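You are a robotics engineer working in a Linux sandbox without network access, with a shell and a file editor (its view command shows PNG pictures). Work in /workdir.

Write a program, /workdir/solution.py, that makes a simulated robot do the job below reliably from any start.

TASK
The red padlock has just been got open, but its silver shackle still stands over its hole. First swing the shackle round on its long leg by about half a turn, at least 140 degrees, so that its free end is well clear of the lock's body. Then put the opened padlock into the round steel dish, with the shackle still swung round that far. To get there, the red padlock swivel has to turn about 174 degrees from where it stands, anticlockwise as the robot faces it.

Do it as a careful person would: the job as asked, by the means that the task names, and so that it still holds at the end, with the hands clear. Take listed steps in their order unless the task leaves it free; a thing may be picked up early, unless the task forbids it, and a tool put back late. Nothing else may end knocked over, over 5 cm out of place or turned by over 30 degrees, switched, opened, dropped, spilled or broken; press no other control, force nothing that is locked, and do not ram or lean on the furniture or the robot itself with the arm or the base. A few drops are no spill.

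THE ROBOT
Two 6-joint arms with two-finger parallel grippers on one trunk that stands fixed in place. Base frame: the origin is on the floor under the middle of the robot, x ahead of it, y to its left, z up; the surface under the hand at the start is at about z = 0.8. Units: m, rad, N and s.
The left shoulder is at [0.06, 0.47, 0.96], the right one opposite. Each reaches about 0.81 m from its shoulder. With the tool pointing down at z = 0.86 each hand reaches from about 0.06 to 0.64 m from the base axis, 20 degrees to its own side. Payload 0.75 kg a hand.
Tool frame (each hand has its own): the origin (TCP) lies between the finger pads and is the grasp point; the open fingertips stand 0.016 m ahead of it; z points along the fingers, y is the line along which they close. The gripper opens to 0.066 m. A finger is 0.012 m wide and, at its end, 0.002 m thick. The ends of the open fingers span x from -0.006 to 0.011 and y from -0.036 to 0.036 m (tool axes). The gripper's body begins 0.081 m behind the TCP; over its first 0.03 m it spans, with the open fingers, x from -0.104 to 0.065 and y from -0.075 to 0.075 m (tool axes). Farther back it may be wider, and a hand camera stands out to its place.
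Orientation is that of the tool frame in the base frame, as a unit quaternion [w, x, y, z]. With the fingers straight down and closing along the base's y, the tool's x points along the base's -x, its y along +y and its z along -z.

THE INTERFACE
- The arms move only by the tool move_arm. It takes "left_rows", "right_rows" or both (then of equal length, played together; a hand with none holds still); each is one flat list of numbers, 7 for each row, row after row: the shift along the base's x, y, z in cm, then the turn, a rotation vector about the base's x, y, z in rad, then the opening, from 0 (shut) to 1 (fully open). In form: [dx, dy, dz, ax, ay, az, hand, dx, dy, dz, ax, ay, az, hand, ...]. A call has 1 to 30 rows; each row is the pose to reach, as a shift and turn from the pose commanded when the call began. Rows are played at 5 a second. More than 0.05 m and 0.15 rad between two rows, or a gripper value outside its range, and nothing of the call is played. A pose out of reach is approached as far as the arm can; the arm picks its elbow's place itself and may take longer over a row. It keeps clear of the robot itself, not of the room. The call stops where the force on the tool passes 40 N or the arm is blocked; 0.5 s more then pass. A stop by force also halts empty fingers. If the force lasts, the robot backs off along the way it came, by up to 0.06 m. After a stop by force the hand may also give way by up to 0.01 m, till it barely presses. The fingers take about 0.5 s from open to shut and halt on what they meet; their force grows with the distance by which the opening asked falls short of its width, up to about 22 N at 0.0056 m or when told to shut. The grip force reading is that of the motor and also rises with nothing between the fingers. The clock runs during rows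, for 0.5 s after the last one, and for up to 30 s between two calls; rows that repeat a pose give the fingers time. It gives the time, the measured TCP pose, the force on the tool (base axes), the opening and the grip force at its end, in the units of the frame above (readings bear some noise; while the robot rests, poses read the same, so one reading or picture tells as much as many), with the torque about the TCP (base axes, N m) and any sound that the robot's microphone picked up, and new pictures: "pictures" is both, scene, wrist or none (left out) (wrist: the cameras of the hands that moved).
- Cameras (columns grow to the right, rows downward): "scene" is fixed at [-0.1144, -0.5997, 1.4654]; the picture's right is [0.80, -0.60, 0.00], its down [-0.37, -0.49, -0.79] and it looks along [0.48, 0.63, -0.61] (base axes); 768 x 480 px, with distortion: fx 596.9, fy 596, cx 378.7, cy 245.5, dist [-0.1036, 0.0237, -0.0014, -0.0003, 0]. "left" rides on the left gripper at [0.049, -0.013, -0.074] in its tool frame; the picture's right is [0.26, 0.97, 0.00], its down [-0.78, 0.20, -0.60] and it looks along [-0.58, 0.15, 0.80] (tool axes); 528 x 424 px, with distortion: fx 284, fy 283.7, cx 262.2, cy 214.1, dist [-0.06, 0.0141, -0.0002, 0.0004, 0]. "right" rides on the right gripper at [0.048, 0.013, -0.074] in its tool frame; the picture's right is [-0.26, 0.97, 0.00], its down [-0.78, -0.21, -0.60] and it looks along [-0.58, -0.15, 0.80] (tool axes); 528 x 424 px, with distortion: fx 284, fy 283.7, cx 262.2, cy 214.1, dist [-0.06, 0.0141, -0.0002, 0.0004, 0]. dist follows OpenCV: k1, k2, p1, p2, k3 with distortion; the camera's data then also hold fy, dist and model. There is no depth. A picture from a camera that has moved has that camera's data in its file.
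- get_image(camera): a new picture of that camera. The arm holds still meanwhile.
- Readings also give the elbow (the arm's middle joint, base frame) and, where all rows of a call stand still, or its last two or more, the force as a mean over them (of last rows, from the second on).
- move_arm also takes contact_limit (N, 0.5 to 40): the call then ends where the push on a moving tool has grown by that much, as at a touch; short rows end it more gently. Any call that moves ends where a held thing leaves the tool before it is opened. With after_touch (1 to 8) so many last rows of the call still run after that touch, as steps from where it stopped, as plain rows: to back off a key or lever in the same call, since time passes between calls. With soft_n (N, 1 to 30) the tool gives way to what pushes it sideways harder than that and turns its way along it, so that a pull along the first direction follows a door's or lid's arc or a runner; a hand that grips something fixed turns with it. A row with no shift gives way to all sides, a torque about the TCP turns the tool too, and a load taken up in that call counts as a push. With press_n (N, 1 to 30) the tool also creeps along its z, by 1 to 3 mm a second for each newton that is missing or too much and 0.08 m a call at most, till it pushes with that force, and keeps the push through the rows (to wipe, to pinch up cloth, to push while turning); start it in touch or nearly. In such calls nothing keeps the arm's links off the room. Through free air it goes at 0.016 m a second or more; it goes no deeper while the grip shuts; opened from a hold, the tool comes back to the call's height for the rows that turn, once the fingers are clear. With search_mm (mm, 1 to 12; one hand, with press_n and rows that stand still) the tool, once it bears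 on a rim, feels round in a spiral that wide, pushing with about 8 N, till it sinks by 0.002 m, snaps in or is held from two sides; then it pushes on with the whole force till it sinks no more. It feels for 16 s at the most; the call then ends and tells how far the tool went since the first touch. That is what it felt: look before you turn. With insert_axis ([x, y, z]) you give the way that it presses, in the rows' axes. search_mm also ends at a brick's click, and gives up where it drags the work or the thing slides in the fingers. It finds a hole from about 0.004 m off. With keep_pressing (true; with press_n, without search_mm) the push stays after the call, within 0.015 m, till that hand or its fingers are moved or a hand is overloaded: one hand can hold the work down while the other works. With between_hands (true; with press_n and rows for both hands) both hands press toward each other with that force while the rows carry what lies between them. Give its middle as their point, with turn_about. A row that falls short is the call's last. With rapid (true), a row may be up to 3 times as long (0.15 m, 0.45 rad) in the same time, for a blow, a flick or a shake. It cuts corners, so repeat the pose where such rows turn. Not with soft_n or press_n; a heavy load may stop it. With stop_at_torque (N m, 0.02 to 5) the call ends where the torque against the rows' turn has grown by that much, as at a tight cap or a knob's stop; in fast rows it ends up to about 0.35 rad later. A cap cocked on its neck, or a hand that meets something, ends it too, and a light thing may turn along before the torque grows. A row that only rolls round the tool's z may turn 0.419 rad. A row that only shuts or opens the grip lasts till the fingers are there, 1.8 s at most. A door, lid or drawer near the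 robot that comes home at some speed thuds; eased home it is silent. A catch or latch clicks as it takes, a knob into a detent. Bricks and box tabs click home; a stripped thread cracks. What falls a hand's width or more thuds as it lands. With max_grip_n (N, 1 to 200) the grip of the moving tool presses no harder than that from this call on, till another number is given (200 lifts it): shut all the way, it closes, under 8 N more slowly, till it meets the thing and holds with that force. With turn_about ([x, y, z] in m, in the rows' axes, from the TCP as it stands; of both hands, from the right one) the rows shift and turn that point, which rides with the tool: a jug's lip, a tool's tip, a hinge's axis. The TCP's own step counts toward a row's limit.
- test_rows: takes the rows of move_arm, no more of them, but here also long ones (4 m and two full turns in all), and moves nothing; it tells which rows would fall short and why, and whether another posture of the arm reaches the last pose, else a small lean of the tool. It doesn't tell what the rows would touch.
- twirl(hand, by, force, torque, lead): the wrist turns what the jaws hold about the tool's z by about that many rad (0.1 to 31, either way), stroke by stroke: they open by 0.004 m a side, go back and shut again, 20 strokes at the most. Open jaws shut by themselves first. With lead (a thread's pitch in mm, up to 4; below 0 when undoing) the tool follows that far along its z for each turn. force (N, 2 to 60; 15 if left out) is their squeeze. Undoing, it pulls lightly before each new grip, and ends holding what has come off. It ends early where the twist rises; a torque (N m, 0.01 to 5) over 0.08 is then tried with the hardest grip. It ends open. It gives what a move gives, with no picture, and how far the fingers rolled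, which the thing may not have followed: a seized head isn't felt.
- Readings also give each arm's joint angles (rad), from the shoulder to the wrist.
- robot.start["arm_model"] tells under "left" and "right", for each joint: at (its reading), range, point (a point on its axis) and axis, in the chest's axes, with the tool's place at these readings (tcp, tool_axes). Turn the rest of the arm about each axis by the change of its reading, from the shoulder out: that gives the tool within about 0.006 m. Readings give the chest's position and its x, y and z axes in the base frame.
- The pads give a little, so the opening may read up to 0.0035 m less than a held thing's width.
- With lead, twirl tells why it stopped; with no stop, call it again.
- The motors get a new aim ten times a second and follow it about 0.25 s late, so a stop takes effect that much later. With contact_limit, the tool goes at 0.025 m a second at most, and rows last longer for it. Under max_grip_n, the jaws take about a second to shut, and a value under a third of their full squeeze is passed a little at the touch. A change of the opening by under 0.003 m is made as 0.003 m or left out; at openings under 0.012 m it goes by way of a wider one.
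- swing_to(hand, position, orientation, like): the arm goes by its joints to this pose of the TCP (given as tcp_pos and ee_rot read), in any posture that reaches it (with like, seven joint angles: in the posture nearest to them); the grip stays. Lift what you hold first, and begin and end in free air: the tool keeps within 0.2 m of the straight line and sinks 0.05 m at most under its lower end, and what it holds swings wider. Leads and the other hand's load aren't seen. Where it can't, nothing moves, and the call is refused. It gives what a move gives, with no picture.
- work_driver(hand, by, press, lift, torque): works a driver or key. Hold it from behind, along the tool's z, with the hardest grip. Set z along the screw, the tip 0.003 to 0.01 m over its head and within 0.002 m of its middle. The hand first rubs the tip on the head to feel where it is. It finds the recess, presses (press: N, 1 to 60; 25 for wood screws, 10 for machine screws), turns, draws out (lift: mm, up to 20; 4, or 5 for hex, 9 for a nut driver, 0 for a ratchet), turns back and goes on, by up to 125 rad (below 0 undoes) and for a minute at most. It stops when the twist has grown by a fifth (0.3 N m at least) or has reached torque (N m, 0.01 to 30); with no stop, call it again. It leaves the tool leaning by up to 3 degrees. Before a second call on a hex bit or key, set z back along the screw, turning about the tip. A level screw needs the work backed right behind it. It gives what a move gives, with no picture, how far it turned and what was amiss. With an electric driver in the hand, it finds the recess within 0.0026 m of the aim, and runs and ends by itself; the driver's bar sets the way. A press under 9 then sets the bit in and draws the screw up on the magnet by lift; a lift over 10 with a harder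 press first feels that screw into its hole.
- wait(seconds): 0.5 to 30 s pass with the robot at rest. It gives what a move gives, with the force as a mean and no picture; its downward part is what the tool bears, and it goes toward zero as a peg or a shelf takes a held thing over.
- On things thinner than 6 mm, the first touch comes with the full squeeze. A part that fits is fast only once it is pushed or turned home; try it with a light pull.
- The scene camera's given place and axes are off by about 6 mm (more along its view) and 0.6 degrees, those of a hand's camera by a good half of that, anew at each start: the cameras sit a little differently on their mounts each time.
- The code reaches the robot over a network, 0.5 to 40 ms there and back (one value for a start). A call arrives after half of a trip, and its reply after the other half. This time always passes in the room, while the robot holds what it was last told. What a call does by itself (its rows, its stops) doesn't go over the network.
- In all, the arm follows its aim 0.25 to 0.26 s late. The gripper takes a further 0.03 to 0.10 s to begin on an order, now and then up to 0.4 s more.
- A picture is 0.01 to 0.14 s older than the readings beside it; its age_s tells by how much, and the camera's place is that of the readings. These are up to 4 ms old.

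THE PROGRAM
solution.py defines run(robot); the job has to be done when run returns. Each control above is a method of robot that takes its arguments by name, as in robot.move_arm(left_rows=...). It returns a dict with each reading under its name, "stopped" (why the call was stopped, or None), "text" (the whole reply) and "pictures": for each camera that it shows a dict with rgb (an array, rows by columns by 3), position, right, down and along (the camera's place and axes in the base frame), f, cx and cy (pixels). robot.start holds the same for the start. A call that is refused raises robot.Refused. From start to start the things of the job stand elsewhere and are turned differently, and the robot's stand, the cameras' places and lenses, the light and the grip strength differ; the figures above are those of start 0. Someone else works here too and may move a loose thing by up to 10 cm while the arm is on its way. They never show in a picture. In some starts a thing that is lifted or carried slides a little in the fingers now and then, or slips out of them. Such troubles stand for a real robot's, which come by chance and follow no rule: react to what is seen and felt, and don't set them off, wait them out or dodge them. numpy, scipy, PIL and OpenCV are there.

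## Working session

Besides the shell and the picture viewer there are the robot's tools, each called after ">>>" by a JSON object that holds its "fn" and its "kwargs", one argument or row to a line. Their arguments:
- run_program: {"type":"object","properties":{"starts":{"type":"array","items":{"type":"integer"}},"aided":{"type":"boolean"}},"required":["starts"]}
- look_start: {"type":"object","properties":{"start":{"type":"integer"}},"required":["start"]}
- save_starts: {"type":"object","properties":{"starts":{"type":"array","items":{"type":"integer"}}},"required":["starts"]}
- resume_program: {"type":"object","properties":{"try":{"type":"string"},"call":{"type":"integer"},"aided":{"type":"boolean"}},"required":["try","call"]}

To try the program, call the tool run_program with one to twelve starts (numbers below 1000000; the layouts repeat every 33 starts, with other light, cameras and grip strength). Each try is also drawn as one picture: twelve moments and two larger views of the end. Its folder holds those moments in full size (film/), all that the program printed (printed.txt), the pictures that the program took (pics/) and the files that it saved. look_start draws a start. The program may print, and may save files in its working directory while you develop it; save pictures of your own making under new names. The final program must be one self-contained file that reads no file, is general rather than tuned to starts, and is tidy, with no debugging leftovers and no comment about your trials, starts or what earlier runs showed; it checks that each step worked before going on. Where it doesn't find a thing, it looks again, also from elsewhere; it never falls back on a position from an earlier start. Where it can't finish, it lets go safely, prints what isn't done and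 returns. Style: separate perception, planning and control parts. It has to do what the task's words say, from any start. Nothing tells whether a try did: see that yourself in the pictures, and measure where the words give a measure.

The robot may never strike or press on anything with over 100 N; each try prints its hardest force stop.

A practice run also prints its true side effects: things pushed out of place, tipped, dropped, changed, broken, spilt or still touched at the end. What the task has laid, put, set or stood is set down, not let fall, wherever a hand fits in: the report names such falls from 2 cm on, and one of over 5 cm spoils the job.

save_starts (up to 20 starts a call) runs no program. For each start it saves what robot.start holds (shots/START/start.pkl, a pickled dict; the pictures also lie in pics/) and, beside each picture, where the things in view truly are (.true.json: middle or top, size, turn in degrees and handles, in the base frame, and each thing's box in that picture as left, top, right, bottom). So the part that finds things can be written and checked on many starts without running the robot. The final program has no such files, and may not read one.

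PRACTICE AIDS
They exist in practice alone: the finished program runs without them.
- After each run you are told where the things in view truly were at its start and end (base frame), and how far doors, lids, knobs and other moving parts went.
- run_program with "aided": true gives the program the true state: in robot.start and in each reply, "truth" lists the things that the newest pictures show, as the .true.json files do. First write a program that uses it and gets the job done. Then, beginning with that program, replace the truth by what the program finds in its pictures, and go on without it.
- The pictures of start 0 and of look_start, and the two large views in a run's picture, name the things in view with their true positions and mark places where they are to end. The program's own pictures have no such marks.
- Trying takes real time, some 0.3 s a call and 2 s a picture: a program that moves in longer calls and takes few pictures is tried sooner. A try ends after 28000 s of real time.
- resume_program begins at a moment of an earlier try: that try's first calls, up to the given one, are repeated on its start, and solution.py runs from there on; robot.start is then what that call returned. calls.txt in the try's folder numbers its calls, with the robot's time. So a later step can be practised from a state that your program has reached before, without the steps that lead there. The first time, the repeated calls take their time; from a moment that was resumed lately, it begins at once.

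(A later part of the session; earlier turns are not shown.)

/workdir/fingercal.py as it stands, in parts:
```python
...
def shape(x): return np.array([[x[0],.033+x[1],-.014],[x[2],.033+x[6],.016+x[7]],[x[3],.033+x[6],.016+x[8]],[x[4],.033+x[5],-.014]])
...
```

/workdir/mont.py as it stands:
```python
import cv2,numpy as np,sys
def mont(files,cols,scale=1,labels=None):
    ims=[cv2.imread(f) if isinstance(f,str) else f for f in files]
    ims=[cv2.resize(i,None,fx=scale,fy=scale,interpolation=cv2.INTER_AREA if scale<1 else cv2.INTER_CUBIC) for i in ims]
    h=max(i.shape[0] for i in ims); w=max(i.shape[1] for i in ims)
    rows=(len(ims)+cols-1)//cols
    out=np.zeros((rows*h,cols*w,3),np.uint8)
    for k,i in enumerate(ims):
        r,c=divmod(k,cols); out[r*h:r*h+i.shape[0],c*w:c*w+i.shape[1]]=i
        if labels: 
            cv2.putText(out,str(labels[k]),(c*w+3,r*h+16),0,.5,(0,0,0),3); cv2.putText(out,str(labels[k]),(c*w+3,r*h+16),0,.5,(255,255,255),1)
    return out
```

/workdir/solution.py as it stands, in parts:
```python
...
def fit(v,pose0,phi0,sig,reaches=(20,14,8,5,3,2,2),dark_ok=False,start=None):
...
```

>>> {"fn": "run_program", "kwargs": {
  "starts": [5,9],
  "aided": true
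}}

```text
start 5: the program ran to its end; ended at 45 s after 26 calls; force stops 0; side effects: spare padlock is still touched; picture: runs/009_start5/film.png
truly, at the start (base frame, m): red padlock middle [0.389, 0.1, 0.808], turned -90.0 degrees; steel parts dish middle [0.366, -0.222, 0.821], turned -95.0 degrees; red padlock shackle middle [0.354, 0.101, 0.807], slid to 0.008 (shut 0.0, open 0.008); red padlock key middle [0.407, 0.1, 0.808], turned -90.0 degrees; blue padlock shackle middle [0.582, 0.129, 0.809], slid to 0.0001 (shut 0.0, open 0.009); twenty-two millimetre spanner middle [0.488, -0.139, 0.804], turned -88.0 degrees; blue padlock middle [0.612, 0.142, 0.809], turned -65.0 degrees; blue padlock key middle [0.631, 0.15, 0.809], turned -65.0 degrees
truly, at the end (base frame, m): red padlock middle [0.387, 0.057, 0.855], turned -2.0 degrees; steel parts dish middle [0.366, -0.222, 0.821], turned -95.0 degrees; red padlock key middle [0.388, 0.075, 0.854], turned -2.0 degrees; red padlock shackle middle [0.361, 0.023, 0.851], slid to 0.008 (shut 0.0, open 0.008); twenty-two millimetre spanner middle [0.488, -0.139, 0.804], turned -88.0 degrees; blue padlock shackle middle [0.582, 0.129, 0.809], slid to 0.0001 (shut 0.0, open 0.009); blue padlock middle [0.612, 0.142, 0.809], turned -65.0 degrees; twenty-four millimetre spanner middle [0.496, -0.415, 0.805], turned 91.0 degrees
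truly, parts that move: red padlock shackle slides from 0 (shut) to 8 (open) mm: 8 at the start, 8 to 8 on the way, 8 at the end; blue padlock shackle slides from 0 (shut) to 9 (open) mm: 0.1 at the start, 0.1 to 0.1 on the way, 0.1 at the end; small padlock shackle slides from 0 (shut) to 8 (open) mm: 0.1 at the start, 0.1 to 0.1 on the way, 0.1 at the end
  fit [0.3902 0.1046 0.8061] phi -11.8 b 0.80 w 1.00 in tool [ 1.5  1.2 10.7] [ 0.96 -0.01 -0.27] [-0.01 -1.   -0.  ]
close left p [0.3914 0.1028 0.8165] gap 0.0371 33.4
   fit [0.3911 0.1027 0.8054] phi -5.1 b 0.56 w 1.00 in tool [ 2.3  0.5 10.9] [ 0.97 -0.   -0.24] [-0. -1.  0.]
lift left t 15.0 p [0.3904 0.1042 0.8373] err [ 0.6  0.3 -4.6] [0.  0.4 0.8] F [1.2, -1.3, -10.8] gap 0.0371 
   fit [0.39   0.1041 0.8265] phi -7.7 b 0.61 w 1.00 in tool [ 2.3  0.4 10.6] [ 0.97 -0.   -0.26] [-0. -1.  0.]
turn left t 18.9 p [0.3917 0.0678 0.8628] err [ 1.4  1.2 -0.8] [ 1.7 -0.1  0.4] F [13.4, -14.2, -4.8] gap 0.0371 
     [0.387, 0.058, 0.851] -5.0 57 None
     [0.383, 0.028, 0.869] None None 0.008
   fit [0.3915 0.0614 0.8543] phi -9.0 b 0.70 w 0.35 in tool [ 2.5  0.3 10.3] [ 0.96 -0.01 -0.26] [-0.   -1.    0.01]
papp right t 22.1 p [ 0.3921 -0.035   0.9089] err [ 2.  -1.3  3.8] [-0.1 -0.5  0.4] F [-11.2, -10.8, 3.1] gap 0.0 
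papp right t 23.1 p [ 0.3902 -0.0218  0.8954] err [ 0.2  0.2 -0.3] [ 0.1 -0.1 -0.2] F [-10.1, -10.0, 4.1] gap 0.0 
reh right t 26.7 p [ 0.3588 -0.0004  0.9157] err [-1.4 -0.4 -7.9] [-0.2  0.9  0.1] F [13.5, 11.9, -5.6] gap 0.0 
reh right t 30.2 p [ 0.3902 -0.0228  0.8953] err [ 0.2 -0.8 -0.4] [-0.6 -0.   0.1] F [13.4, 11.2, -5.2] gap 0.0 
   fit [0.3832 0.1647 0.8322] phi -11.1 b 0.24 w 0.00 in tool [-69.7   4.8 185.2] [ 0.32 -0.14 -0.94] [ 0.2  -0.96  0.21]
in right t 32.2 p [0.3898 0.0116 0.8679] err [ 0.2 -0.  -1. ] [-0.2 -0.3  0.3] F [-10.0, -11.9, 3.6] gap 0.0 
push right t 37.2 p [0.3587 0.0336 0.8968] err [-1.1  0.   0. ] [ 0.6  0.3 -0.4] F [12.8, 13.4, -5.6] gap 0.0 
push right t 38.8 p [0.3558 0.0305 0.8934] err [-0.4  1.7  2.5] [ 0.1 -0.1 -0. ] F [11.0, 14.7, -4.5] gap 0.0 
     [0.387, 0.058, 0.854] -4.0 56 None
     [0.359, 0.031, 0.872] None None 0.008
push right t 40.4 p [0.3546 0.0242 0.8857] err [-0.9  0.6  1.3] [-0.1  0.1  0.2] F [2.5, 6.1, 4.4] gap 0.0 
     [0.386, 0.057, 0.854] -3.0 66 None
     [0.357, 0.026, 0.866] None None 0.008
push right t 42.0 p [0.3561 0.0188 0.8798] err [-1.6  0.2  1.7] [ 0.  -0.1  0.1] F [1.1, 6.6, 6.1] gap 0.0 
     [0.386, 0.057, 0.854] -2.0 75 None
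     [0.358, 0.024, 0.86] None None 0.008
push right t 43.6 p [0.361  0.0153 0.8726] err [-1.5  0.9 -0.1] [-0.2 -0.1 -0. ] F [-12.3, -7.5, 5.5] gap 0.0 
     [0.387, 0.057, 0.854] -2.0 84 None
     [0.361, 0.023, 0.853] None None 0.008
out right t 45.0 p [ 0.366  -0.0225  0.8988] err [ 3.1 -3.3 -0.8] [-0.4 -0.3 -0.5] F [11.0, 12.1, -6.3] gap 0.0

start 9: the program ran to its end; ended at 43 s after 28 calls; force stops 0; side effects: spare padlock is still touched; picture: runs/009_start9/film.png
truly, at the start (base frame, m): red padlock middle [0.389, 0.05, 0.808], turned -90.0 degrees; steel parts dish middle [0.27, -0.263, 0.821], turned 57.0 degrees; red padlock shackle middle [0.354, 0.051, 0.807], slid to 0.008 (shut 0.0, open 0.008); red padlock key middle [0.407, 0.05, 0.808], turned -90.0 degrees; twenty-two millimetre spanner middle [0.488, -0.189, 0.804], turned -88.0 degrees; blue padlock shackle middle [0.582, 0.079, 0.809], slid to 0.0001 (shut 0.0, open 0.009); twenty-four millimetre spanner middle [0.496, -0.465, 0.805], turned 91.0 degrees; small padlock shackle middle [0.646, -0.282, 0.844], slid to 0.0001 (shut 0.0, open 0.008); blue padlock middle [0.612, 0.092, 0.809], turned -65.0 degrees; small padlock middle [0.646, -0.282, 0.816], turned 145.0 degrees; blue padlock key middle [0.631, 0.1, 0.809], turned -65.0 degrees; seventeen millimetre spanner middle [0.721, -0.193, 0.803], turned -109.0 degrees; big padlock shackle middle [0.663, -0.534, 0.852], slid to 0.0001 (shut 0.0, open 0.011); big padlock middle [0.663, -0.535, 0.819], turned -82.0 degrees
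truly, at the end (base frame, m): red padlock middle [0.391, 0.058, 0.86], turned -2.0 degrees; steel parts dish middle [0.27, -0.263, 0.821], turned 57.0 degrees; red padlock key middle [0.391, 0.073, 0.85], turned -2.0 degrees; red padlock shackle middle [0.378, 0.023, 0.871], slid to 0.008 (shut 0.0, open 0.008); blue padlock shackle middle [0.582, 0.079, 0.809], slid to 0.0001 (shut 0.0, open 0.009); twenty-two millimetre spanner middle [0.488, -0.189, 0.804], turned -88.0 degrees; blue padlock middle [0.612, 0.092, 0.809], turned -65.0 degrees; small padlock shackle middle [0.646, -0.282, 0.844], slid to 0.0001 (shut 0.0, open 0.008); vice jaw middle [0.57, 0.47, 0.87], slid to -0.0 (shut 0.0, open 0.08)
truly, parts that move: red padlock shackle slides from 0 (shut) to 8 (open) mm: 8 at the start, 8 to 8 on the way, 8 at the end; blue padlock shackle slides from 0 (shut) to 9 (open) mm: 0.1 at the start, 0.1 to 0.1 on the way, 0.1 at the end; small padlock shackle slides from 0 (shut) to 8 (open) mm: 0.1 at the start, 0.1 to 0.1 on the way, 0.1 at the end; big padlock shackle slides from 0 (shut) to 11 (open) mm: 0.1 at the start, 0.1 to 0.1 on the way, 0.1 at the end; vice jaw slides from 0 (shut) to 80 (open) mm: -0 at the start, -0 to -0 on the way, -0 at the end
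06 0.0516 0.806 ] phi -7.5 b 0.61 w 1.00 in tool [ 2.9  0.5 11.4] [ 0.97  0.   -0.24] [ 0.   -1.   -0.01]
lift left t 14.7 p [0.3917 0.051  0.8351] err [ 0.3  0.4 -7.6] [0.3 0.2 0.3] F [-0.2, 0.6, -10.8] gap 0.0369 
   fit [0.391  0.0512 0.8236] phi -8.3 b 0.71 w 1.00 in tool [ 2.9  0.4 11.1] [ 0.97  0.   -0.26] [ 0. -1.  0.]
turn left t 18.9 p [0.3909 0.0659 0.8651] err [ 0.5 -1.5  1.3] [1.7 0.3 0.2] F [13.7, -13.2, -5.2] gap 0.0369 
     [0.389, 0.057, 0.856] -3.0 55 None
     [0.387, 0.028, 0.876] None None 0.008
   fit [0.3906 0.0587 0.8566] phi -14.6 b 0.73 w 0.40 in tool [ 3.3  0.3 10.7] [ 0.97 -0.   -0.26] [-0.   -1.    0.01]
papp right t 21.9 p [ 0.3884 -0.0372  0.9083] err [-0.7 -0.7  1. ] [-0.1  0.  -0.1] F [-11.7, -12.0, 3.0] gap 0.0 
papp right t 22.8 p [ 0.3894 -0.0243  0.8971] err [ 0.4  0.5 -0.8] [ 0.2 -0.5  0.2] F [-12.6, -10.5, 2.2] gap 0.0 
reh right t 26.4 p [ 0.357  -0.0057  0.9163] err [-2.4 -2.9 -9.7] [-0.7  1.2  0.1] F [14.5, 12.8, -4.9] gap 0.0 
reh right t 29.9 p [ 0.3887 -0.0245  0.8964] err [-0.3  0.3 -1.5] [-0.3 -0.   0.1] F [15.6, 11.9, -4.3] gap 0.0 
   fit [0.3884 0.133  0.8473] phi 3.2 b 0.49 w 0.20 in tool [-60.7  -0.9 153.4] [ 0.57 -0.02 -0.82] [ 0.02 -1.    0.04]
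in right t 31.2 p [0.3922 0.0026 0.9321] err [1.1 0.9 0.9] [ 0.4 -0.3 -0.1] F [-2.6, -3.2, -7.2] gap 0.0 
in right t 33.2 p [0.3901 0.0345 0.9028] err [-0.6 -0.9 -1.5] [-0.5 -0.2  0.1] F [-10.8, -13.1, 1.7] gap 0.0 
push right t 34.9 p [0.3977 0.033  0.8985] err [-0.6  2.  -0.3] [ 0.1 -0.   0.1] F [-14.6, -12.9, 2.9] gap 0.0 
     [0.39, 0.058, 0.859] -2.0 54 None
     [0.388, 0.029, 0.879] None None 0.008
push right t 36.7 p [0.402  0.0241 0.8904] err [-0.2 -0.9 -0.8] [0.2 0.1 0.2] F [3.2, 2.8, 4.4] gap 0.0 
     [0.39, 0.058, 0.859] -2.0 54 None
     [0.387, 0.026, 0.876] None None 0.008
push right t 38.4 p [0.3997 0.0191 0.8808] err [-2.   0.5 -2.3] [-0.5  0.2 -0.1] F [5.3, 4.9, 3.6] gap 0.0 
     [0.39, 0.058, 0.86] -2.0 54 None
     [0.384, 0.024, 0.873] None None 0.008
push right t 40.2 p [0.3966 0.0125 0.8758] err [-0.3 -0.3 -0.2] [-0.1  0.1  0.4] F [14.3, 14.4, -6.3] gap 0.0 
     [0.39, 0.058, 0.86] -2.0 54 None
     [0.382, 0.024, 0.872] None None 0.008
push right t 42.0 p [0.3896 0.0088 0.8718] err [ 1.  -0.   0.7] [-0.1 -0.  -0. ] F [14.2, 12.3, -6.6] gap 0.0 
     [0.39, 0.058, 0.86] -2.0 54 None
     [0.379, 0.023, 0.871] None None 0.008
out right t 43.3 p [ 0.39   -0.0253  0.8991] err [ 1.  -0.5  1.2] [-0.1 -0.6  0.4] F [12.7, 12.9, -6.4] gap 0.0
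```

```bash
cd /workdir
python -c "
from mont import *
import glob
g=lambda r,c:sorted(glob.glob(f'runs/{r}/pics/*{c}.png'))
f=g('008_start5','right')[1:4]+g('008_start5','right')[-1:]+g('009_start9','right')[1:5]
G=lambda a:(255*(a/255.)**0.6).astype(np.uint8)
cv2.imwrite('v/a.png',mont([G(cv2.imread(x)[50:190,150:330]) for x in f],4,2.5,[x[-14:] for x in f]))"
```

```text
(no output)
```

View /workdir/v/a.png

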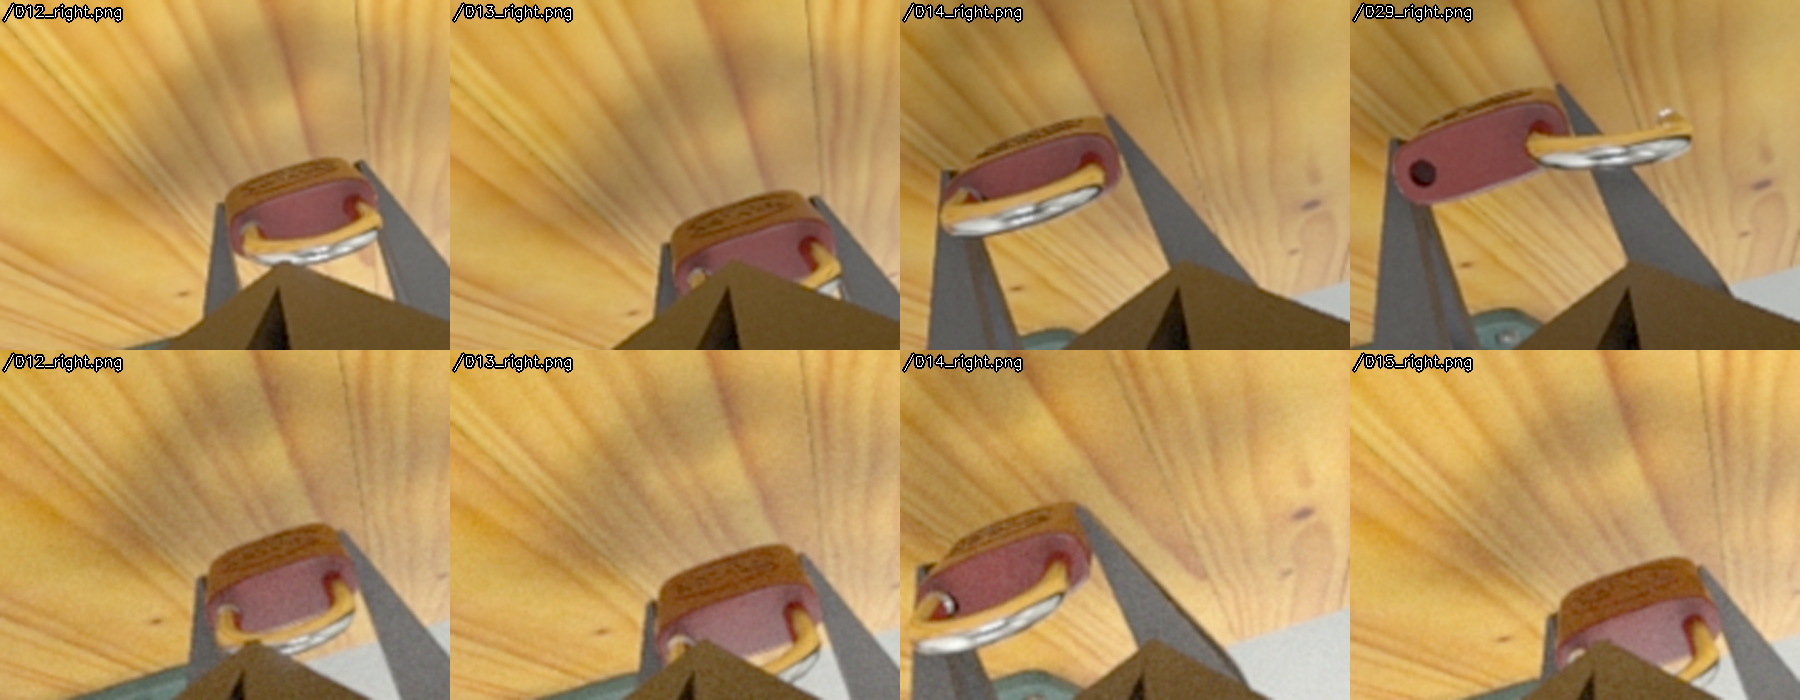

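```bash
mkdir -p /workdir/src; cd /workdir
cat > src/a_geometry.py <<'E'
"""Swing the red padlock's shackle round by half a turn and lay the lock in the steel dish.

One hand holds the lock by its sides, a little above the bench, while the shut fingers of
the other push the shackle round its long leg. The lock is then laid in the dish; where the
holding hand can't do the next step, the lock is set down and taken again. Every step is
guided and checked by fitting a model of the lock to the hand cameras' pictures.

The lock's frame has its origin in the middle of the body, x towards the shackle and y
towards the hole of the short leg. The swing is the shackle's turn about x, from the hole.
"""
from collections import namedtuple
from itertools import product

import cv2
import numpy as np
from scipy.spatial.transform import Rotation

# ----------------------------------------------------------------------------------------
# Shapes and frames
# ----------------------------------------------------------------------------------------

DEG = np.pi / 180
BENCH_Z = 0.8

HALF_LENGTH, HALF_WIDTH, HALF_THICKNESS = 0.0165, 0.019, 0.0075
BODY_ROUNDNESS = 3.0  # exponent of the body's cross-section
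LEG_Y = 0.0125  # the legs' distance from the lock's middle
ARCH_X = 0.0335  # where the legs pass into the arch
WIRE_RADIUS = 0.003
KEY_X, KEY_RADIUS = -0.028, 0.0105

DISH_RADIUS, DISH_FLOOR_RADIUS, DISH_HEIGHT, DISH_FLOOR_HEIGHT = 0.073, 0.058, 0.042, 0.002

FULL_GAP = 0.066
FINGERTIP = np.array([0.003, 0.0, 0.016])  # middle of the fingertips, tool frame
FINGERTIP_HALF_WIDTH = 0.005
# Corners of a finger's outline as its hand's camera sees it; y counts from the pad.
FINGER_OUTLINE = np.array([[0.0120, 0.0193, -0.014], [0.0084, -0.0001, 0.016],
                           [-0.0021, -0.0001, 0.016], [-0.0124, 0.0026, -0.014]])


def turn(vector):
    return cv2.Rodrigues(np.array(vector, float))[0]


def turn_between(start, end):
    return Rotation.from_matrix(end @ start.T).as_rotvec()


def wrapped(angle):
    return (angle + np.pi) % (2 * np.pi) - np.pi


class Pose:
    """A place p and axes R. `a @ b` chains two poses, `a @ points` maps points."""

    def __init__(self, p=(0, 0, 0), R=np.eye(3)):
        self.p, self.R = np.array(p, float), np.array(R, float)

    def __matmul__(self, other):
        if isinstance(other, Pose):
            return Pose(self.p + self.R @ other.p, self.R @ other.R)
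        return np.asarray(other) @ self.R.T + self.p

    def inverse(self):
        return Pose(-self.R.T @ self.p, self.R.T)

    def shifted(self, shift):
        return Pose(self.p + shift, self.R)

    def raised(self, height):
        return self.shifted([0, 0, height])

    def backed(self, distance):
        return self.shifted(-distance * self.R[:, 2])

    def nudged(self, change):
        return Pose(self.p + change[:3], turn(change[3:6]) @ self.R)

    def towards(self, other, share):
        return self.nudged(share * np.r_[other.p - self.p, turn_between(self.R, other.R)])

    @property
    def heading(self):
        return np.arctan2(self.R[1, 0], self.R[0, 0])


TURNED_OVER = Pose(R=np.diag([1, -1, -1]))
END_FOR_END = Pose(R=np.diag([-1, -1, 1]))


def level(place, heading):
    return Pose(place, turn([0, 0, heading]))


def ring(count):
    angles = np.linspace(0, 2 * np.pi, count, endpoint=False)
    return np.c_[np.cos(angles), np.sin(angles), np.zeros(count)]


def body_section(x):
    unit = ring(40)[:, :2]
    section = np.sign(unit) * np.abs(unit) ** (2 / BODY_ROUNDNESS)
    return np.c_[np.full(len(unit), x), section * [HALF_WIDTH, HALF_THICKNESS]]


END_FACE = body_section(HALF_LENGTH)
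BODY = np.vstack([END_FACE, body_section(-HALF_LENGTH)])
KEY = [KEY_X, 0, 0] + KEY_RADIUS * ring(12)


def round_long_leg(x, radius, angle):
    return np.stack(np.broadcast_arrays(
        x, radius * np.cos(angle) - LEG_Y, radius * np.sin(angle)), -1)


def shackle(swing):
    """Points along the middle of the wire, from the long leg's root to the free end."""
    arch = np.linspace(0, np.pi, 12)
    leg = np.linspace(HALF_LENGTH + 0.005, ARCH_X, 5)[:-1]
    x = np.r_[leg, ARCH_X + LEG_Y * np.sin(arch), leg[::-1]]
    radius = LEG_Y * np.r_[np.zeros(4), 1 - np.cos(arch), np.full(4, 2)]
    return round_long_leg(x, radius, swing)


E
cat > src/b_perception.py <<'E'
# ----------------------------------------------------------------------------------------
# Perception
# ----------------------------------------------------------------------------------------

# body and wire: the shares of the outline and of the shackle that the picture bears out.
Sighting = namedtuple('Sighting', 'pose swing body wire')


def camera_pose(picture):
    axes = np.array([picture['right'], picture['down'], picture['along']]).T
    return Pose(picture['position'], Rotation.from_matrix(axes).as_matrix())


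class View:
    """A picture with its lens and the pose of its camera."""

    def __init__(self, picture, pose=None):
        self.pose = pose or camera_pose(picture)
        self.focal = np.array([picture['f'], picture.get('fy', picture['f'])], float)
        self.centre = np.array([picture['cx'], picture['cy']], float)
        self.distortion = np.array(picture.get('dist', np.zeros(5)), float)
        self.rgb = cv2.GaussianBlur(np.asarray(picture['rgb'], np.float32), (0, 0), 0.6)
        self.size = np.array(self.rgb.shape[1::-1])

    def project(self, points):
        local = (points - self.pose.p) @ self.pose.R
        flat = np.clip(local[..., :2] / np.maximum(local[..., 2:], 1e-6), -3, 3)
        x, y = flat[..., 0], flat[..., 1]
        k1, k2, p1, p2, k3 = self.distortion
        r = x * x + y * y
        k = 1 + r * (k1 + r * (k2 + r * k3))
        bent = np.stack([x * k + 2 * p1 * x * y + p2 * (r + 2 * x * x),
                         y * k + 2 * p2 * x * y + p1 * (r + 2 * y * y)], -1)
        return bent * self.focal + self.centre

    def ray(self, pixel):
        flat = ((pixel - self.centre) / self.focal).reshape(1, 1, 2)
        flat = cv2.undistortPoints(flat, np.eye(3), self.distortion).ravel()
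        return self.pose.R @ np.r_[flat, 1]

    def pixels_per_metre(self, points):
        return self.focal[0] / np.maximum((points - self.pose.p) @ self.pose.R[:, 2], 0.01)

    def shows(self, pixels, border=0):
        return ((pixels >= border) & (pixels <= self.size - 1 - border)).all(-1)

    def colours(self, pixels):
        grid = np.float32(pixels).reshape(-1, pixels.shape[-2], 2)
        found = cv2.remap(self.rgb, grid, None, cv2.INTER_LINEAR,
                          borderMode=cv2.BORDER_REPLICATE)
        return found.reshape(*pixels.shape[:-1], 3)

    def profiles(self, pixels, normals, offsets):
        """Colours along each pixel's normal."""
        return self.colours(pixels[:, None] + offsets[..., None] * normals[:, None])


def ramp(value, low, high):
    return np.clip((value - low) / (high - low), 0, 1)


def chroma(rgb):
    total = rgb.sum(-1) + 15
    return (rgb[..., 0] - rgb[..., 1]) / total, (rgb[..., 1] - rgb[..., 2]) / total


def redness(rgb):
    red, yellow = chroma(rgb)
    return ramp(np.minimum(red - 2.2 * yellow, red - 0.04), 0.01, 0.06) * (rgb[..., 0] > 20)


def woodness(rgb):
    red, yellow = chroma(rgb)
    return ramp(yellow, 0.07, 0.13) * ramp(red, 0.0, 0.04) * ramp(rgb[..., 0], 55, 80)


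def steelness(rgb):
    return ramp(np.hypot(*chroma(rgb)), 0.14, 0.08) * ramp(rgb.max(-1), 55, 95)


def sideways(directions):
    normals = np.c_[directions[:, 1], -directions[:, 0]]
    return normals / (np.linalg.norm(normals, axis=1, keepdims=True) + 1e-9)


def peak_middle(offsets, strength, width):
    """Per row: the middle of the highest peak."""
    offsets = np.broadcast_to(offsets, strength.shape)
    peak = np.take_along_axis(offsets, strength.argmax(1)[:, None], 1)
    weight = np.maximum(strength - 0.4 * strength.max(1, keepdims=True), 0)
    weight = weight * (np.abs(offsets - peak) <= width) + 1e-9
    return (weight * offsets).sum(1) / weight.sum(1)


def improve(state, spread, pixels_of, normals, misses, weights):
    """One Gauss-Newton step that moves model pixels along their normals by their misses."""
    pixels = pixels_of(state)
    slopes = np.array([((pixels_of(state + step) - pixels) * normals).sum(1) / 1e-5
                       for step in 1e-5 * np.eye(len(state))])
    stiffness = np.asarray(spread) ** -2.0
    return state + np.linalg.solve((slopes * weights) @ slopes.T + np.diag(stiffness),
                                   slopes @ (weights * misses) - stiffness * state)


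def fit_mount(picture, mount, gap):
    """The hand camera's true pose in the tool frame, from the edges of the fingers.

    Also gives the share of these edges that were found.
    """
    points, directions = [], []
    for side in (-1, 1):
        corners = (FINGER_OUTLINE + [0, gap / 2, 0]) * [1, side, 1]
        for start, end in zip(corners, corners[1:]):
            points.append(start + np.linspace(0.15, 0.85, 10)[:, None] * (end - start))
            directions.append(np.tile(side * (start - end), (10, 1)))
    points, directions = np.vstack(points), np.vstack(directions)
    view = View(picture, mount)

    def pixels_of(state):
        view.pose = mount.nudged(state)
        return view.project(points)

    def contrast(state):
        inner, outer = view.profiles(pixels_of(state), normals, np.array([-2.5, 2.5])).max(-1).T
        return (np.clip(outer - inner, 0, 40) * (inner < 90)).mean()

    normals = sideways(view.project(points + 0.01 * directions) - view.project(points))
    across, along = np.arange(-6, 7) / 1000, np.arange(-9, 10, 3) / 1000
    state = max((np.r_[mount.R @ shift, 0, 0, 0] for shift in product(across, across, along)),
                key=contrast)
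    for reach in (5, 4, 3, 3):
        offsets = np.arange(-reach, reach + 0.1, 0.5)
        brightness = view.profiles(pixels_of(state), normals, offsets).max(-1)
        rise = np.gradient(brightness, axis=1) * (brightness[:, :1] < 90)
        misses, found = peak_middle(offsets, rise, 2), rise.max(1) > 4
        weights = 2 * found / (1 + (3 * misses / reach) ** 2)
        state = improve(state, [0.003] * 6, pixels_of, normals, misses, weights)
    return mount.nudged(state), np.mean(found & (np.abs(misses) < 0.7))


def outline(view, pose, shape, count=70):
    """Points spread along a convex shape's outline, and the outward normals in the picture."""
    pixels = view.project(pose @ shape)
    hull = cv2.convexHull(np.float32(pixels), returnPoints=False)[:, 0]
    hull = np.r_[hull, hull[0]]
    edges = np.diff(pixels[hull], axis=0)
    way = np.r_[0, np.cumsum(np.linalg.norm(edges, axis=1) + 1e-6)]
    stops = (np.arange(count) + 0.5) / count * way[-1]
    edge = np.searchsorted(way, stops) - 1
    share = ((stops - way[edge]) / np.diff(way)[edge])[:, None]
    return shape[hull[edge]] * (1 - share) + shape[hull[edge + 1]] * share, sideways(edges[edge])


def red_edges(view, pixels, normals, reach):
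    """Along each normal: where the red ends, whether it does, and the brightness beyond."""
    offsets = np.arange(-reach - 4, reach + 4.1, 0.5)
    red = np.float32(redness(view.profiles(pixels, normals, offsets)))
    step = np.float32([[1] * 7 + [0] + [-1] * 7]) / 7
    fall, offsets = cv2.filter2D(red, -1, step)[:, 8:-8], offsets[8:-8]
    rough = offsets[(fall - 0.1 * np.abs(offsets) / reach).argmax(1)]
    colours = view.profiles(pixels, normals, rough[:, None] + np.arange(-4.5, 4.6, 0.5))
    outer = colours[:, -4:].mean(1)
    contrast = colours[:, :4].mean(1) - outer
    size = (contrast ** 2).sum(1) + 1e-6
    blend = ((colours[:, 3:-3] - outer[:, None]) * contrast[:, None]).sum(-1) / size[:, None]
    found = (fall.max(1) > 0.4) & (size > 15 ** 2) & view.shows(pixels, 5)
    return rough - 3.25 + 0.5 * np.clip(blend, 0, 1).sum(1), found, outer.max(1)


def hidden_by_body(view, pose, points):
    sight = pose.inverse() @ view.pose.p - points
    sight /= np.linalg.norm(sight, axis=1, keepdims=True)
    probes = points[:, None] + np.linspace(0.003, 0.06, 20)[:, None] * sight[:, None]
    x, y, z = np.abs(probes / [HALF_LENGTH, HALF_WIDTH, HALF_THICKNESS]).T
    return ((x < 1) & (y ** BODY_ROUNDNESS + z ** BODY_ROUNDNESS < 1)).any(0)


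def appearance(rgb):
    red, yellow = chroma(rgb)
    return np.stack([rgb.mean(-1) / 130, 2 * red, 4.5 * yellow], -1)


def wire_ridges(view, pose, swing, reach):
    """Across the shackle: where a stripe unlike both of its sides lies, and how clearly."""
    points = shackle(swing)
    pixels = view.project(pose @ points)
    normals = sideways(np.gradient(pixels, axis=0))
    radius = WIRE_RADIUS * view.pixels_per_metre(pose @ points)[:, None]
    count = int(np.ceil(4 * reach / radius.mean()))
    offsets = radius * np.arange(-count - 6, count + 7) / 4
    looks = appearance(view.profiles(pixels, normals, offsets))

    def beside(quarters):
        return looks[:, 6 + quarters:looks.shape[1] - 6 + quarters]

    unlike = [[np.linalg.norm(beside(core) - beside(flank), axis=-1) for core in range(-2, 3)]
              for flank in (-6, 6)]
    strength, offsets = np.min(unlike, 0).mean(0), offsets[:, 6:-6]
    seen = view.shows(pixels, 2) & ~hidden_by_body(view, pose, points)
    clarity = ramp(strength.max(1), 0.15, 0.6) * seen
    return pixels, normals, radius[:, 0], peak_middle(offsets, strength, radius), clarity


def wire_support(view, pose, swing):
    reach = 0.4 * WIRE_RADIUS * view.pixels_per_metre(pose.p)
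    return wire_ridges(view, pose, swing, reach)[-1].mean()


def fit_lock(view, pose, swing, spread, reach=12):
    """Fit the lock's pose to the body's outline, and to the shackle if a swing is given.

    spread: how far the place (base axes), the turn and the swing may be off.
    """
    state = np.zeros(7)

    def pixels_of(state):
        model = points if swing is None else np.vstack([points, shackle(swing + state[6])])
        return view.project(pose.nudged(state) @ model)

    for reach in np.round(np.maximum(reach * 0.6 ** np.arange(7), 2)):
        now = pose.nudged(state)
        points, normals = outline(view, now, BODY)
        misses, found, beyond = red_edges(view, view.project(now @ points), normals, reach)
        found &= beyond > 60  # a dark neighbour is a finger, which may hide the true edge
        body = np.mean(found & (np.abs(misses) < 1.2))
        noise = np.full(len(misses), 0.7)
        if swing is not None:
            _, across, radius, off, clarity = wire_ridges(view, now, swing + state[6], reach)
            normals, misses = np.vstack([normals, across]), np.r_[misses, off]
            found, noise = np.r_[found, clarity ** 2], np.r_[noise, 0.3 * radius + 0.5]
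        weights = found / noise ** 2 / (1 + (misses / (noise + reach / 3)) ** 2)
        state = improve(state, spread, pixels_of, normals, misses, weights)
    pose = pose.nudged(state)
    if swing is None:
        return Sighting(pose, None, body, 0.0)
    swing = wrapped(swing + state[6])
    return Sighting(pose, swing, body, wire_support(view, pose, swing))


def leg_support(view, pose):
    """Positive where the leg taken for the long one enters the body and the other doesn't."""
    if (pose.inverse() @ view.pose.p)[0] < HALF_LENGTH + 0.01:
        return 0.0
    roots = [[[HALF_LENGTH + x, leg + y, 0] for x in (0, 0.001) for y in (-0.001, 0, 0.001)]
             for leg in (-LEG_Y, LEG_Y)]
    long, short = view.colours(view.project(pose @ roots))[..., 2].mean(1)
    return 0.2 * np.clip((long - short) / (long + short + 20) * 2, -1, 1)


def key_support(view, pose):
    """How clearly a brass disc shows where the key's head should be."""
    middle = np.array([KEY_X, 0, 0])
    rim = (KEY - middle)[KEY[:, 0] < KEY_X + 0.003]
    pixels = view.project(pose @ (middle + np.array([0.75 * rim, 1.3 * rim])))
    head, around = appearance(view.colours(pixels))
    brass = ramp(np.median(head[:, 2]), 0.3, 0.6)
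    return 0.25 * brass * ramp(np.linalg.norm(head - around, axis=1), 0.1, 0.5).mean()


def best_reading(view, poses, spread):
    """Of some poses that suit the body, the one whose shackle and key show best."""
    def marks(pose):
        return leg_support(view, pose) + key_support(view, pose)

    guesses = []
    for pose in poses:
        support, swing = max((wire_support(view, pose, swing), swing)
                             for swing in np.arange(-180, 180, 8) * DEG)
        guesses.append((support + marks(pose), pose, swing))
    guesses.sort(key=lambda guess: -guess[0])
    fits = [fit_lock(view, pose, swing, spread, 4) for _, pose, swing in guesses[:4]]
    return max(fits, key=lambda fit: fit.body + fit.wire + marks(fit.pose))


def red_places(view):
    """Places on the bench that show a red patch of about the lock's size, likeliest first."""
    mask = cv2.morphologyEx(np.uint8(redness(view.rgb) > 0.5), cv2.MORPH_CLOSE, np.ones((3, 3)))
    _, _, boxes, middles = cv2.connectedComponentsWithStats(mask)
    places = []
    for area, middle in zip(boxes[1:, cv2.CC_STAT_AREA], middles[1:]):
        ray = view.ray(middle)
        if area < 30 or ray[2] > -0.2:
            continue
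        place = view.pose.p + ray * (BENCH_Z + HALF_THICKNESS - view.pose.p[2]) / ray[2]
        size = area / cv2.contourArea(cv2.convexHull(np.float32(view.project(place + BODY))))
        if 0.3 < size < 2.2 and 0.1 < place[0] < 0.85 and abs(place[1]) < 0.7:
            places.append((abs(np.log(size)), place))
    return [place for _, place in sorted(places, key=lambda item: item[0])]


LYING_SPREAD = [0.02, 0.02, 0.01, 0.08, 0.08, 0.3, 0.3]


def find_lying_lock(view):
    """The lock on the bench or in the dish, lying any way round, or None."""
    for place in red_places(view)[:2]:
        fits = [fit_lock(view, level(place, heading), None, LYING_SPREAD)
                for heading in np.arange(0, 180, 30) * DEG]
        first = max(fits, key=lambda fit: fit.body)
        across = [fit for fit in fits if abs(fit.pose.R[:, 0] @ first.pose.R[:, 0]) < 0.7]
        bodies = [first] + sorted(across, key=lambda fit: -fit.body)[:1]
        poses = [fit.pose @ end @ face for fit in bodies
                 for end in (Pose(), END_FOR_END) for face in (Pose(), TURNED_OVER)]
        lock = best_reading(view, poses, LYING_SPREAD)
        if lock.body > 0.35 and lock.wire > 0.35:
            return lock
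    return None


def follow_lying_lock(view, lock):
    """The lock at or close to where it was last seen, or None."""
    found = fit_lock(view, lock.pose, lock.swing, LYING_SPREAD, 25)
    if found.body > 0.45 and found.wire > 0.45:
        return found
    return find_lying_lock(view)


def find_held_lock(view, last):
    """The lock between the fingers, for a view in the tool frame, or None."""
    spread = [0.005, 0.001, 0.005, 0.05, 0.2, 0.02, 0.3]
    starts = [last.pose.nudged(np.array([0, -last.pose.p[1], 0, 0, pitch * DEG, 0]))
              for pitch in (0, -15, 15, -35, 35)]
    fits = [fit_lock(view, start, None, spread, 16) for start in starts]
    best = max(fit.body for fit in fits)
    pose = next(fit.pose for fit in fits if fit.body >= best - 0.03)
    lock = best_reading(view, [pose, pose @ TURNED_OVER], spread)
    return lock if lock.body > 0.25 else None


def find_end_face(view, lock):
    """The pose of a lock that the other hand holds, from its red end face, or None."""
    points, normals = outline(view, lock.pose, END_FACE)

    def pixels_of(state):
        return view.project(lock.pose.nudged(state) @ points)

    def contrast(state):
        red = redness(view.profiles(pixels_of(state), normals, np.array([-6, -2, 2, 6])))
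        return (red @ [1, 1, -1, -1]).mean()

    across, along = np.arange(-24, 25, 1.5) / 1000, np.arange(-16, 17, 8) / 1000
    state = max((np.r_[lock.pose.R @ shift, 0, 0, 0] for shift in product(along, across, across)),
                key=contrast)
    for reach in (5, 4, 3, 2, 2):
        pixels = pixels_of(state)
        misses, found, _ = red_edges(view, pixels, normals, reach)
        wire = lock.pose.nudged(state) @ shackle(lock.swing)
        apart = np.linalg.norm(pixels[:, None] - view.project(wire), axis=-1)
        found &= (apart > 1.3 * WIRE_RADIUS * view.pixels_per_metre(wire)).all(1)
        weights = found / (1 + (2 * misses / reach) ** 2)
        state = improve(state, [0.008] * 3 + [0.03] * 3, pixels_of, normals, misses, weights)
    return lock.pose.nudged(state) if np.mean(found & (np.abs(misses) < 1.5)) > 0.25 else None


def fit_rim(view, middle):
    """The dish's middle from where steel gives way to wood, and the share of rim seen."""
    circle, state = ring(72), np.zeros(3)

    def pixels_of(state):
        return view.project(middle + state + DISH_RADIUS * circle)

    scale = view.pixels_per_metre(middle)
    for reach in np.maximum(scale * np.array([0.016, 0.01, 0.005, 0.003]), 2):
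        pixels = pixels_of(state)
        normals = sideways(np.roll(pixels, 1, 0) - np.roll(pixels, -1, 0))
        offsets = np.arange(-reach - 4, reach + 4.1)
        colours = view.profiles(pixels, normals, offsets)
        strength = steelness(colours)[:, :-8] * woodness(colours)[:, 8:]
        misses = peak_middle(offsets[4:-4], strength, 6)
        found = (strength.max(1) > 0.4) & view.shows(pixels, 5)
        weights = found / (1 + (3 * misses / reach) ** 2) / 4
        state = improve(state, [0.03, 0.03, 0.004], pixels_of, normals, misses, weights)
    return middle + state, np.mean(found & (np.abs(misses) < max(1.5, 0.0015 * scale)))


def find_dish(view):
    """The middle of the dish's floor, or None."""
    cell, rim_z = 0.004, BENCH_Z + DISH_HEIGHT
    x, y = np.meshgrid(np.arange(0.05, 0.8, cell), np.arange(-0.7, 0.7, cell), indexing='ij')
    points = np.stack([x, y, np.full_like(x, rim_z)], -1)
    pixels = view.project(points)
    colours, shown = view.colours(pixels), view.shows(pixels)
    steel, wood = np.float32(steelness(colours) * shown), np.float32(woodness(colours) * shown)
    steps = np.arange(-24, 25) * cell
    radius = np.hypot(steps, steps[:, None]) / DISH_RADIUS
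    disc, band = np.float32(radius < 0.92), np.float32((radius > 1.08) & (radius < 1.3))
    inside = cv2.filter2D(steel - wood, -1, disc / disc.sum())
    around = cv2.filter2D(wood, -1, band / band.sum())
    score, fits = np.maximum(inside, 0) * around, []
    for _ in range(3):
        best = points.reshape(-1, 3)[score.argmax()]
        if score.max() < 0.03:
            break
        fits.append(fit_rim(view, best))
        score[np.linalg.norm(points - best, axis=-1) < 0.04] = 0
    middle, share = max(fits, key=lambda fit: fit[1], default=(None, 0))
    return np.r_[middle[:2], BENCH_Z + DISH_FLOOR_HEIGHT] if share > 0.27 else None


def bare_share(views, place, radius):
    """The share of a round patch of the bench that some view shows as bare wood."""
    points = [place[0], place[1], BENCH_Z] + np.vstack([radius * ring(20), radius / 2 * ring(10)])
    bare = np.zeros(len(points))
    for view in views:
        pixels = view.project(points)
        bare = np.maximum(bare, woodness(view.colours(pixels)) * view.shows(pixels))
    return bare.mean()


E
cat > devtools.py <<'E'
import types,glob,pickle,json,numpy as np,cv2,time
np.set_printoptions(precision=4,suppress=True,linewidth=170)
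S=types.ModuleType('S')
exec(compile(''.join(open(f).read() for f in sorted(glob.glob('src/[a-e]_*.py'))),'solution_src','exec'),S.__dict__)
from mont import mont
def tool_pose(r,h):
    q=r[h+'_ee_rot']; return S.Pose(r[h+'_tcp_pos'],S.Rotation.from_quat([*q[1:],q[0]]).as_matrix())
def draw(v,pose,phi,size=300,shape=None,half=None):
    X,_=S.outline(v,pose,S.BODY if shape is None else shape); c=v.project(pose@np.array([.012,0,0])); im=(255*(v.rgb[...,::-1]/255)**.7).astype(np.uint8)
    half=half or .06*v.pixels_per_metre(pose.p); scale=size/2/half
    A=np.array([[scale,0,scale*(half-c[0])],[0,scale,scale*(half-c[1])]]); im=cv2.warpAffine(im,A,(size,size),flags=cv2.INTER_CUBIC)
    for P,col in((X,(255,255,0)),(S.shackle(phi or 0),(0,0,255)),(S.shackle(phi or 0)[:1],(0,255,0)),(S.KEY,(255,0,255))):
        for u in v.project(pose@P): cv2.circle(im,tuple(int(round(t)) for t in A@np.r_[u,1]),3 if len(P)==1 else 1,col,-1)
    return im
def start(s): return pickle.load(open(f'shots/{s}/start.pkl','rb'))
def true(s,name):
    for c in['scene','left','right']:
        for t in json.load(open(f'shots/{s}/pics/000_{c}.true.json'))['things']:
            if t['name']==name: return t
E
cat > t2.py <<'E'
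from devtools import *
for s in range(33):
    d=start(s); L=np.array(true(s,'red padlock')['centre']); D=np.array(true(s,'steel parts dish')['centre']); o=f'{s:2d}'
    for c in['scene','left','right']:
        pose=None
        if c!='scene':
            m,q=S.fit_mount(d['pictures'][c],tool_pose(d,c).inverse()@S.camera_pose(d['pictures'][c]),d[c+'_finger_gap']); pose=tool_pose(d,c)@m; o+=' m%.2f'%q
        v=S.View(d['pictures'][c],pose); P=S.red_places(v); f=lambda p,T:'(%3.0f %3.0f)'%tuple((p-T)[:2]*1000)
        di=S.find_dish(v); o+=' L'+(''.join(f(p,L) for p in P) or '    -    ')+' D'+('    -    ' if di is None else f(di,D))
        if c!='right':
            k=S.find_lying_lock(v); o+=' '+('       -          ' if k is None else 'y%4.0f p%4.0f%s %.1f %.1f'%(S.wrapped(k.pose.heading-np.pi)/S.DEG,k.swing/S.DEG,'ud'[int(k.pose.R[2,2]<0)],k.body,k.wire))
        o+='|'
    print(o)
E
time python t2.py
```

```text
 0 L( -4  11) D( -8  10) y   0 p   4u 1.0 0.8| m0.98 L(-12 -17) D(524 232) y  -6 p   0u 0.9 0.9| m0.97 L    -     D( -1   9)|
 1 L( -4  -4) D(  6  -3) y-171 p  -8d 0.8 0.6| m0.90 L(  1  -8)(132 488) D    -     y 178 p  20d 0.6 0.4| m0.97 L(  9  -5) D( -1   1)|
 2 L(-12  -8) D( -6 -10) y -10 p -43d 0.8 0.8| m0.92 L( 15  14)(225 523) D    -     y  -1 p  -4u 0.9 0.9| m0.82 L(-10   4) D(-10   2)|
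 3 L( -5  16)(-303 -390)(-309 -332) D(  3  11) y  -4 p   7u 0.7 0.9| m0.90 L(117 458)( -6 469)(  4  13) D    -            -          | m0.82 L    -     D(-18   3)|
 4 L(  0   3)(112 463)(-64 433) D( -3   4) y   0 p  -0u 0.9 0.8| m0.85 L( 14 418)(-22   2) D    -     y   1 p   7u 0.9 1.0| m0.67 L( 10  24) D( 18  12)|
 5 L( -2   0) D(  8  -1) y  -1 p  -6d 0.8 1.0| m0.93 L(-13  -8)( 36 404) D(438 327) y  -1 p -86u 0.9 0.8| m0.95 L(-10  18) D( -6  16)|
 6 L( -3   5)(295 480) D( -4   4) y  -3 p   4u 0.9 0.7| m0.93 L( 33   9) D( 35  11) y  -1 p  35d 0.8 0.5| m0.98 L( -2   2) D( -6   2)|
 7 L( -7   8) D(  1   1) y  -2 p  -4d 0.8 0.9| m0.62 L(  7  11) D(301 593) y   2 p 138u 0.8 0.8| m0.82 L    -     D( 14 -11)|
 8 L( -3   1) D( -2  -2) y  -0 p -16d 0.9 0.6| m0.97 L(-19 -10) D    -     y  -4 p  14d 1.0 1.0| m0.97 L    -     D( -1  -6)|
 9 L( -1  -1) D(  8   3) y   0 p  -8d 0.9 0.9| m0.97 L( 66 438)( -2  -2) D    -     y -19 p-151d 0.7 0.4| m0.98 L    -     D    -    |
10 L( -1  18) D( 10  17) y  -3 p  -4d 0.9 0.9| m0.93 L( -7  16)(123 473) D    -     y   2 p  -8u 1.0 1.0| m0.97 L(-18  29) D( -6  19)|
11 L(  3  15) D(  6  10) y  -5 p   3u 0.9 0.8| m0.97 L( -8 -20) D    -     y  -5 p -14u 0.8 0.7| m1.00 L(-10   3) D( -5   1)|
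12 L(  8  -1) D( 14   1) y-173 p   7u 0.8 0.7| m0.97 L( -0  -6) D( -6   3) y  -2 p -11u 0.9 1.0| m1.00 L(-21  -1) D( -2 -10)|
13 L(391 472)( -9  -0) D( -6  -1) y -88 p -29d 0.7 0.4| m0.88 L(203 519)(  1  17) D(338 571) y  -0 p -22u 0.8 0.7| m0.97 L    -     D(-23   4)|
14 L( -8 -18) D( -4 -14) y -13 p  48u 0.8 0.7| m0.82 L(141 508) D    -            -          | m0.73 L    -     D( -9   7)|
15 L( -4  -6) D( -3 -10) y  -4 p  -3d 0.9 0.8| m1.00 L( 11  24)( 24 505) D    -     y   4 p  -5u 1.0 1.0| m0.93 L    -     D(  3   8)|
16 L( -3  -1) D(  1  -1) y  -5 p   0u 0.9 0.8| m0.92 L( -1 -13)( 10 441)(130 421) D    -     y   0 p  -5u 0.9 1.0| m0.98 L(  3   9) D( -4   7)|
17 L( -5   9)(-215 -46) D(  8  11) y  -1 p  -5d 0.9 0.9| m1.00 L( 50 429)(-14  -2) D    -     y  70 p  97d 0.6 0.5| m1.00 L    -     D    -    |
18 L( -9   7) D( -7  13) y  -0 p  96d 0.7 1.0| m0.93 L( -3 469)(  2   1)(123 446) D( 12  -2) y  -2 p -79u 0.9 0.7| m0.92 L    -     D( 18 -20)|
19 L(-10   7) D( -4   5) y  -1 p  -4d 0.9 0.9| m0.95 L( 11   9) D    -     y  -6 p -78u 0.7 0.7| m0.97 L( 16  -1) D(  4   4)|
20 L( -6  -2) D( -1  -5) y  -3 p  -3d 0.9 0.8| m0.93 L( 16   0)(156 521) D(305 575) y   2 p  -2u 0.9 1.0| m1.00 L(-10   0) D(  2  -5)|
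21 L(  5  -0) D(  8   1) y  -7 p   1u 0.9 0.7| m0.93 L( -7 -14)( 94 463) D    -     y   0 p  -2u 0.9 1.0| m0.87 L    -     D( -0   3)|
22 L(  7  -1) D(  9  -3) y   0 p -17d 0.8 1.0| m0.97 L( 17  13)(178 574) D    -     y   1 p  -1u 1.0 1.0| m0.95 L( -5  35) D( -3  19)|
23 L( -4   8) D( -8   3) y   0 p  -0u 1.0 0.9| m0.97 L(221 520) D(379 612)        -          | m0.95 L(  8   8) D(  5   7)|
24 L( -3   1) D(  8   2) y-172 p -31u 0.8 0.6| m0.97 L(  1  -9)(180 444) D    -     y  -4 p  89d 0.9 0.6| m0.98 L    -     D( -6  -6)|
25 L( -7  -6) D( -5 -11) y  -3 p  -8u 1.0 0.8| m0.97 L(  3   4)(202 528) D    -     y  -2 p  -2u 0.9 1.0| m1.00 L(-12  -4) D( -6   3)|
26 L(134 451)( -7 -11)(-28 424) D( -4  -4) y   0 p   0u 0.9 1.0| m0.92 L(-11  16) D    -     y  -3 p -82u 0.6 0.8| m1.00 L(  2  19) D( -5  14)|
27 L(  0   0)(400 485) D( -3  -1) y  -2 p   1d 0.9 0.5| m0.98 L(  8 -15) D    -     y  -2 p -90u 0.8 0.8| m0.92 L( 38 -12) D(  9   1)|
28 L(-18   8) D( -7  -5) y  -2 p   1u 0.9 0.9| m0.95 L( -5 -16) D    -     y  -6 p -83u 0.8 0.7| m1.00 L    -     D( -6  13)|
29 L(  2  -2) D(  4   3) y  -3 p  -9d 0.9 0.8| m0.95 L(  4  28) D    -     y   2 p -13u 0.8 1.0| m0.92 L(-31  19) D(-14  13)|
30 L( -9  -5) D( -2  -5) y  -4 p  -2d 0.9 0.7| m0.97 L( -1  18) D    -     y   4 p  -2u 1.0 0.8| m0.93 L(  8  42) D( -5  28)|
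31 L(  1 -13)(275 502) D(  3 -12) y  -4 p  -2d 0.9 1.0| m0.95 L( 29 408)(-12 -22) D    -     y  72 p  93d 0.5 0.6| m0.78 L(-11  16) D(-12  11)|
32 L( -6  -6) D( -3  -4) y   3 p -13d 0.9 0.8| m0.95 L( 11  -7) D    -     y  -7 p-107d 0.9 0.6| m0.98 L( -5  -4) D( -4  -1)|
real	0m24.313s
user	0m24.158s
sys	0m0.219s
```

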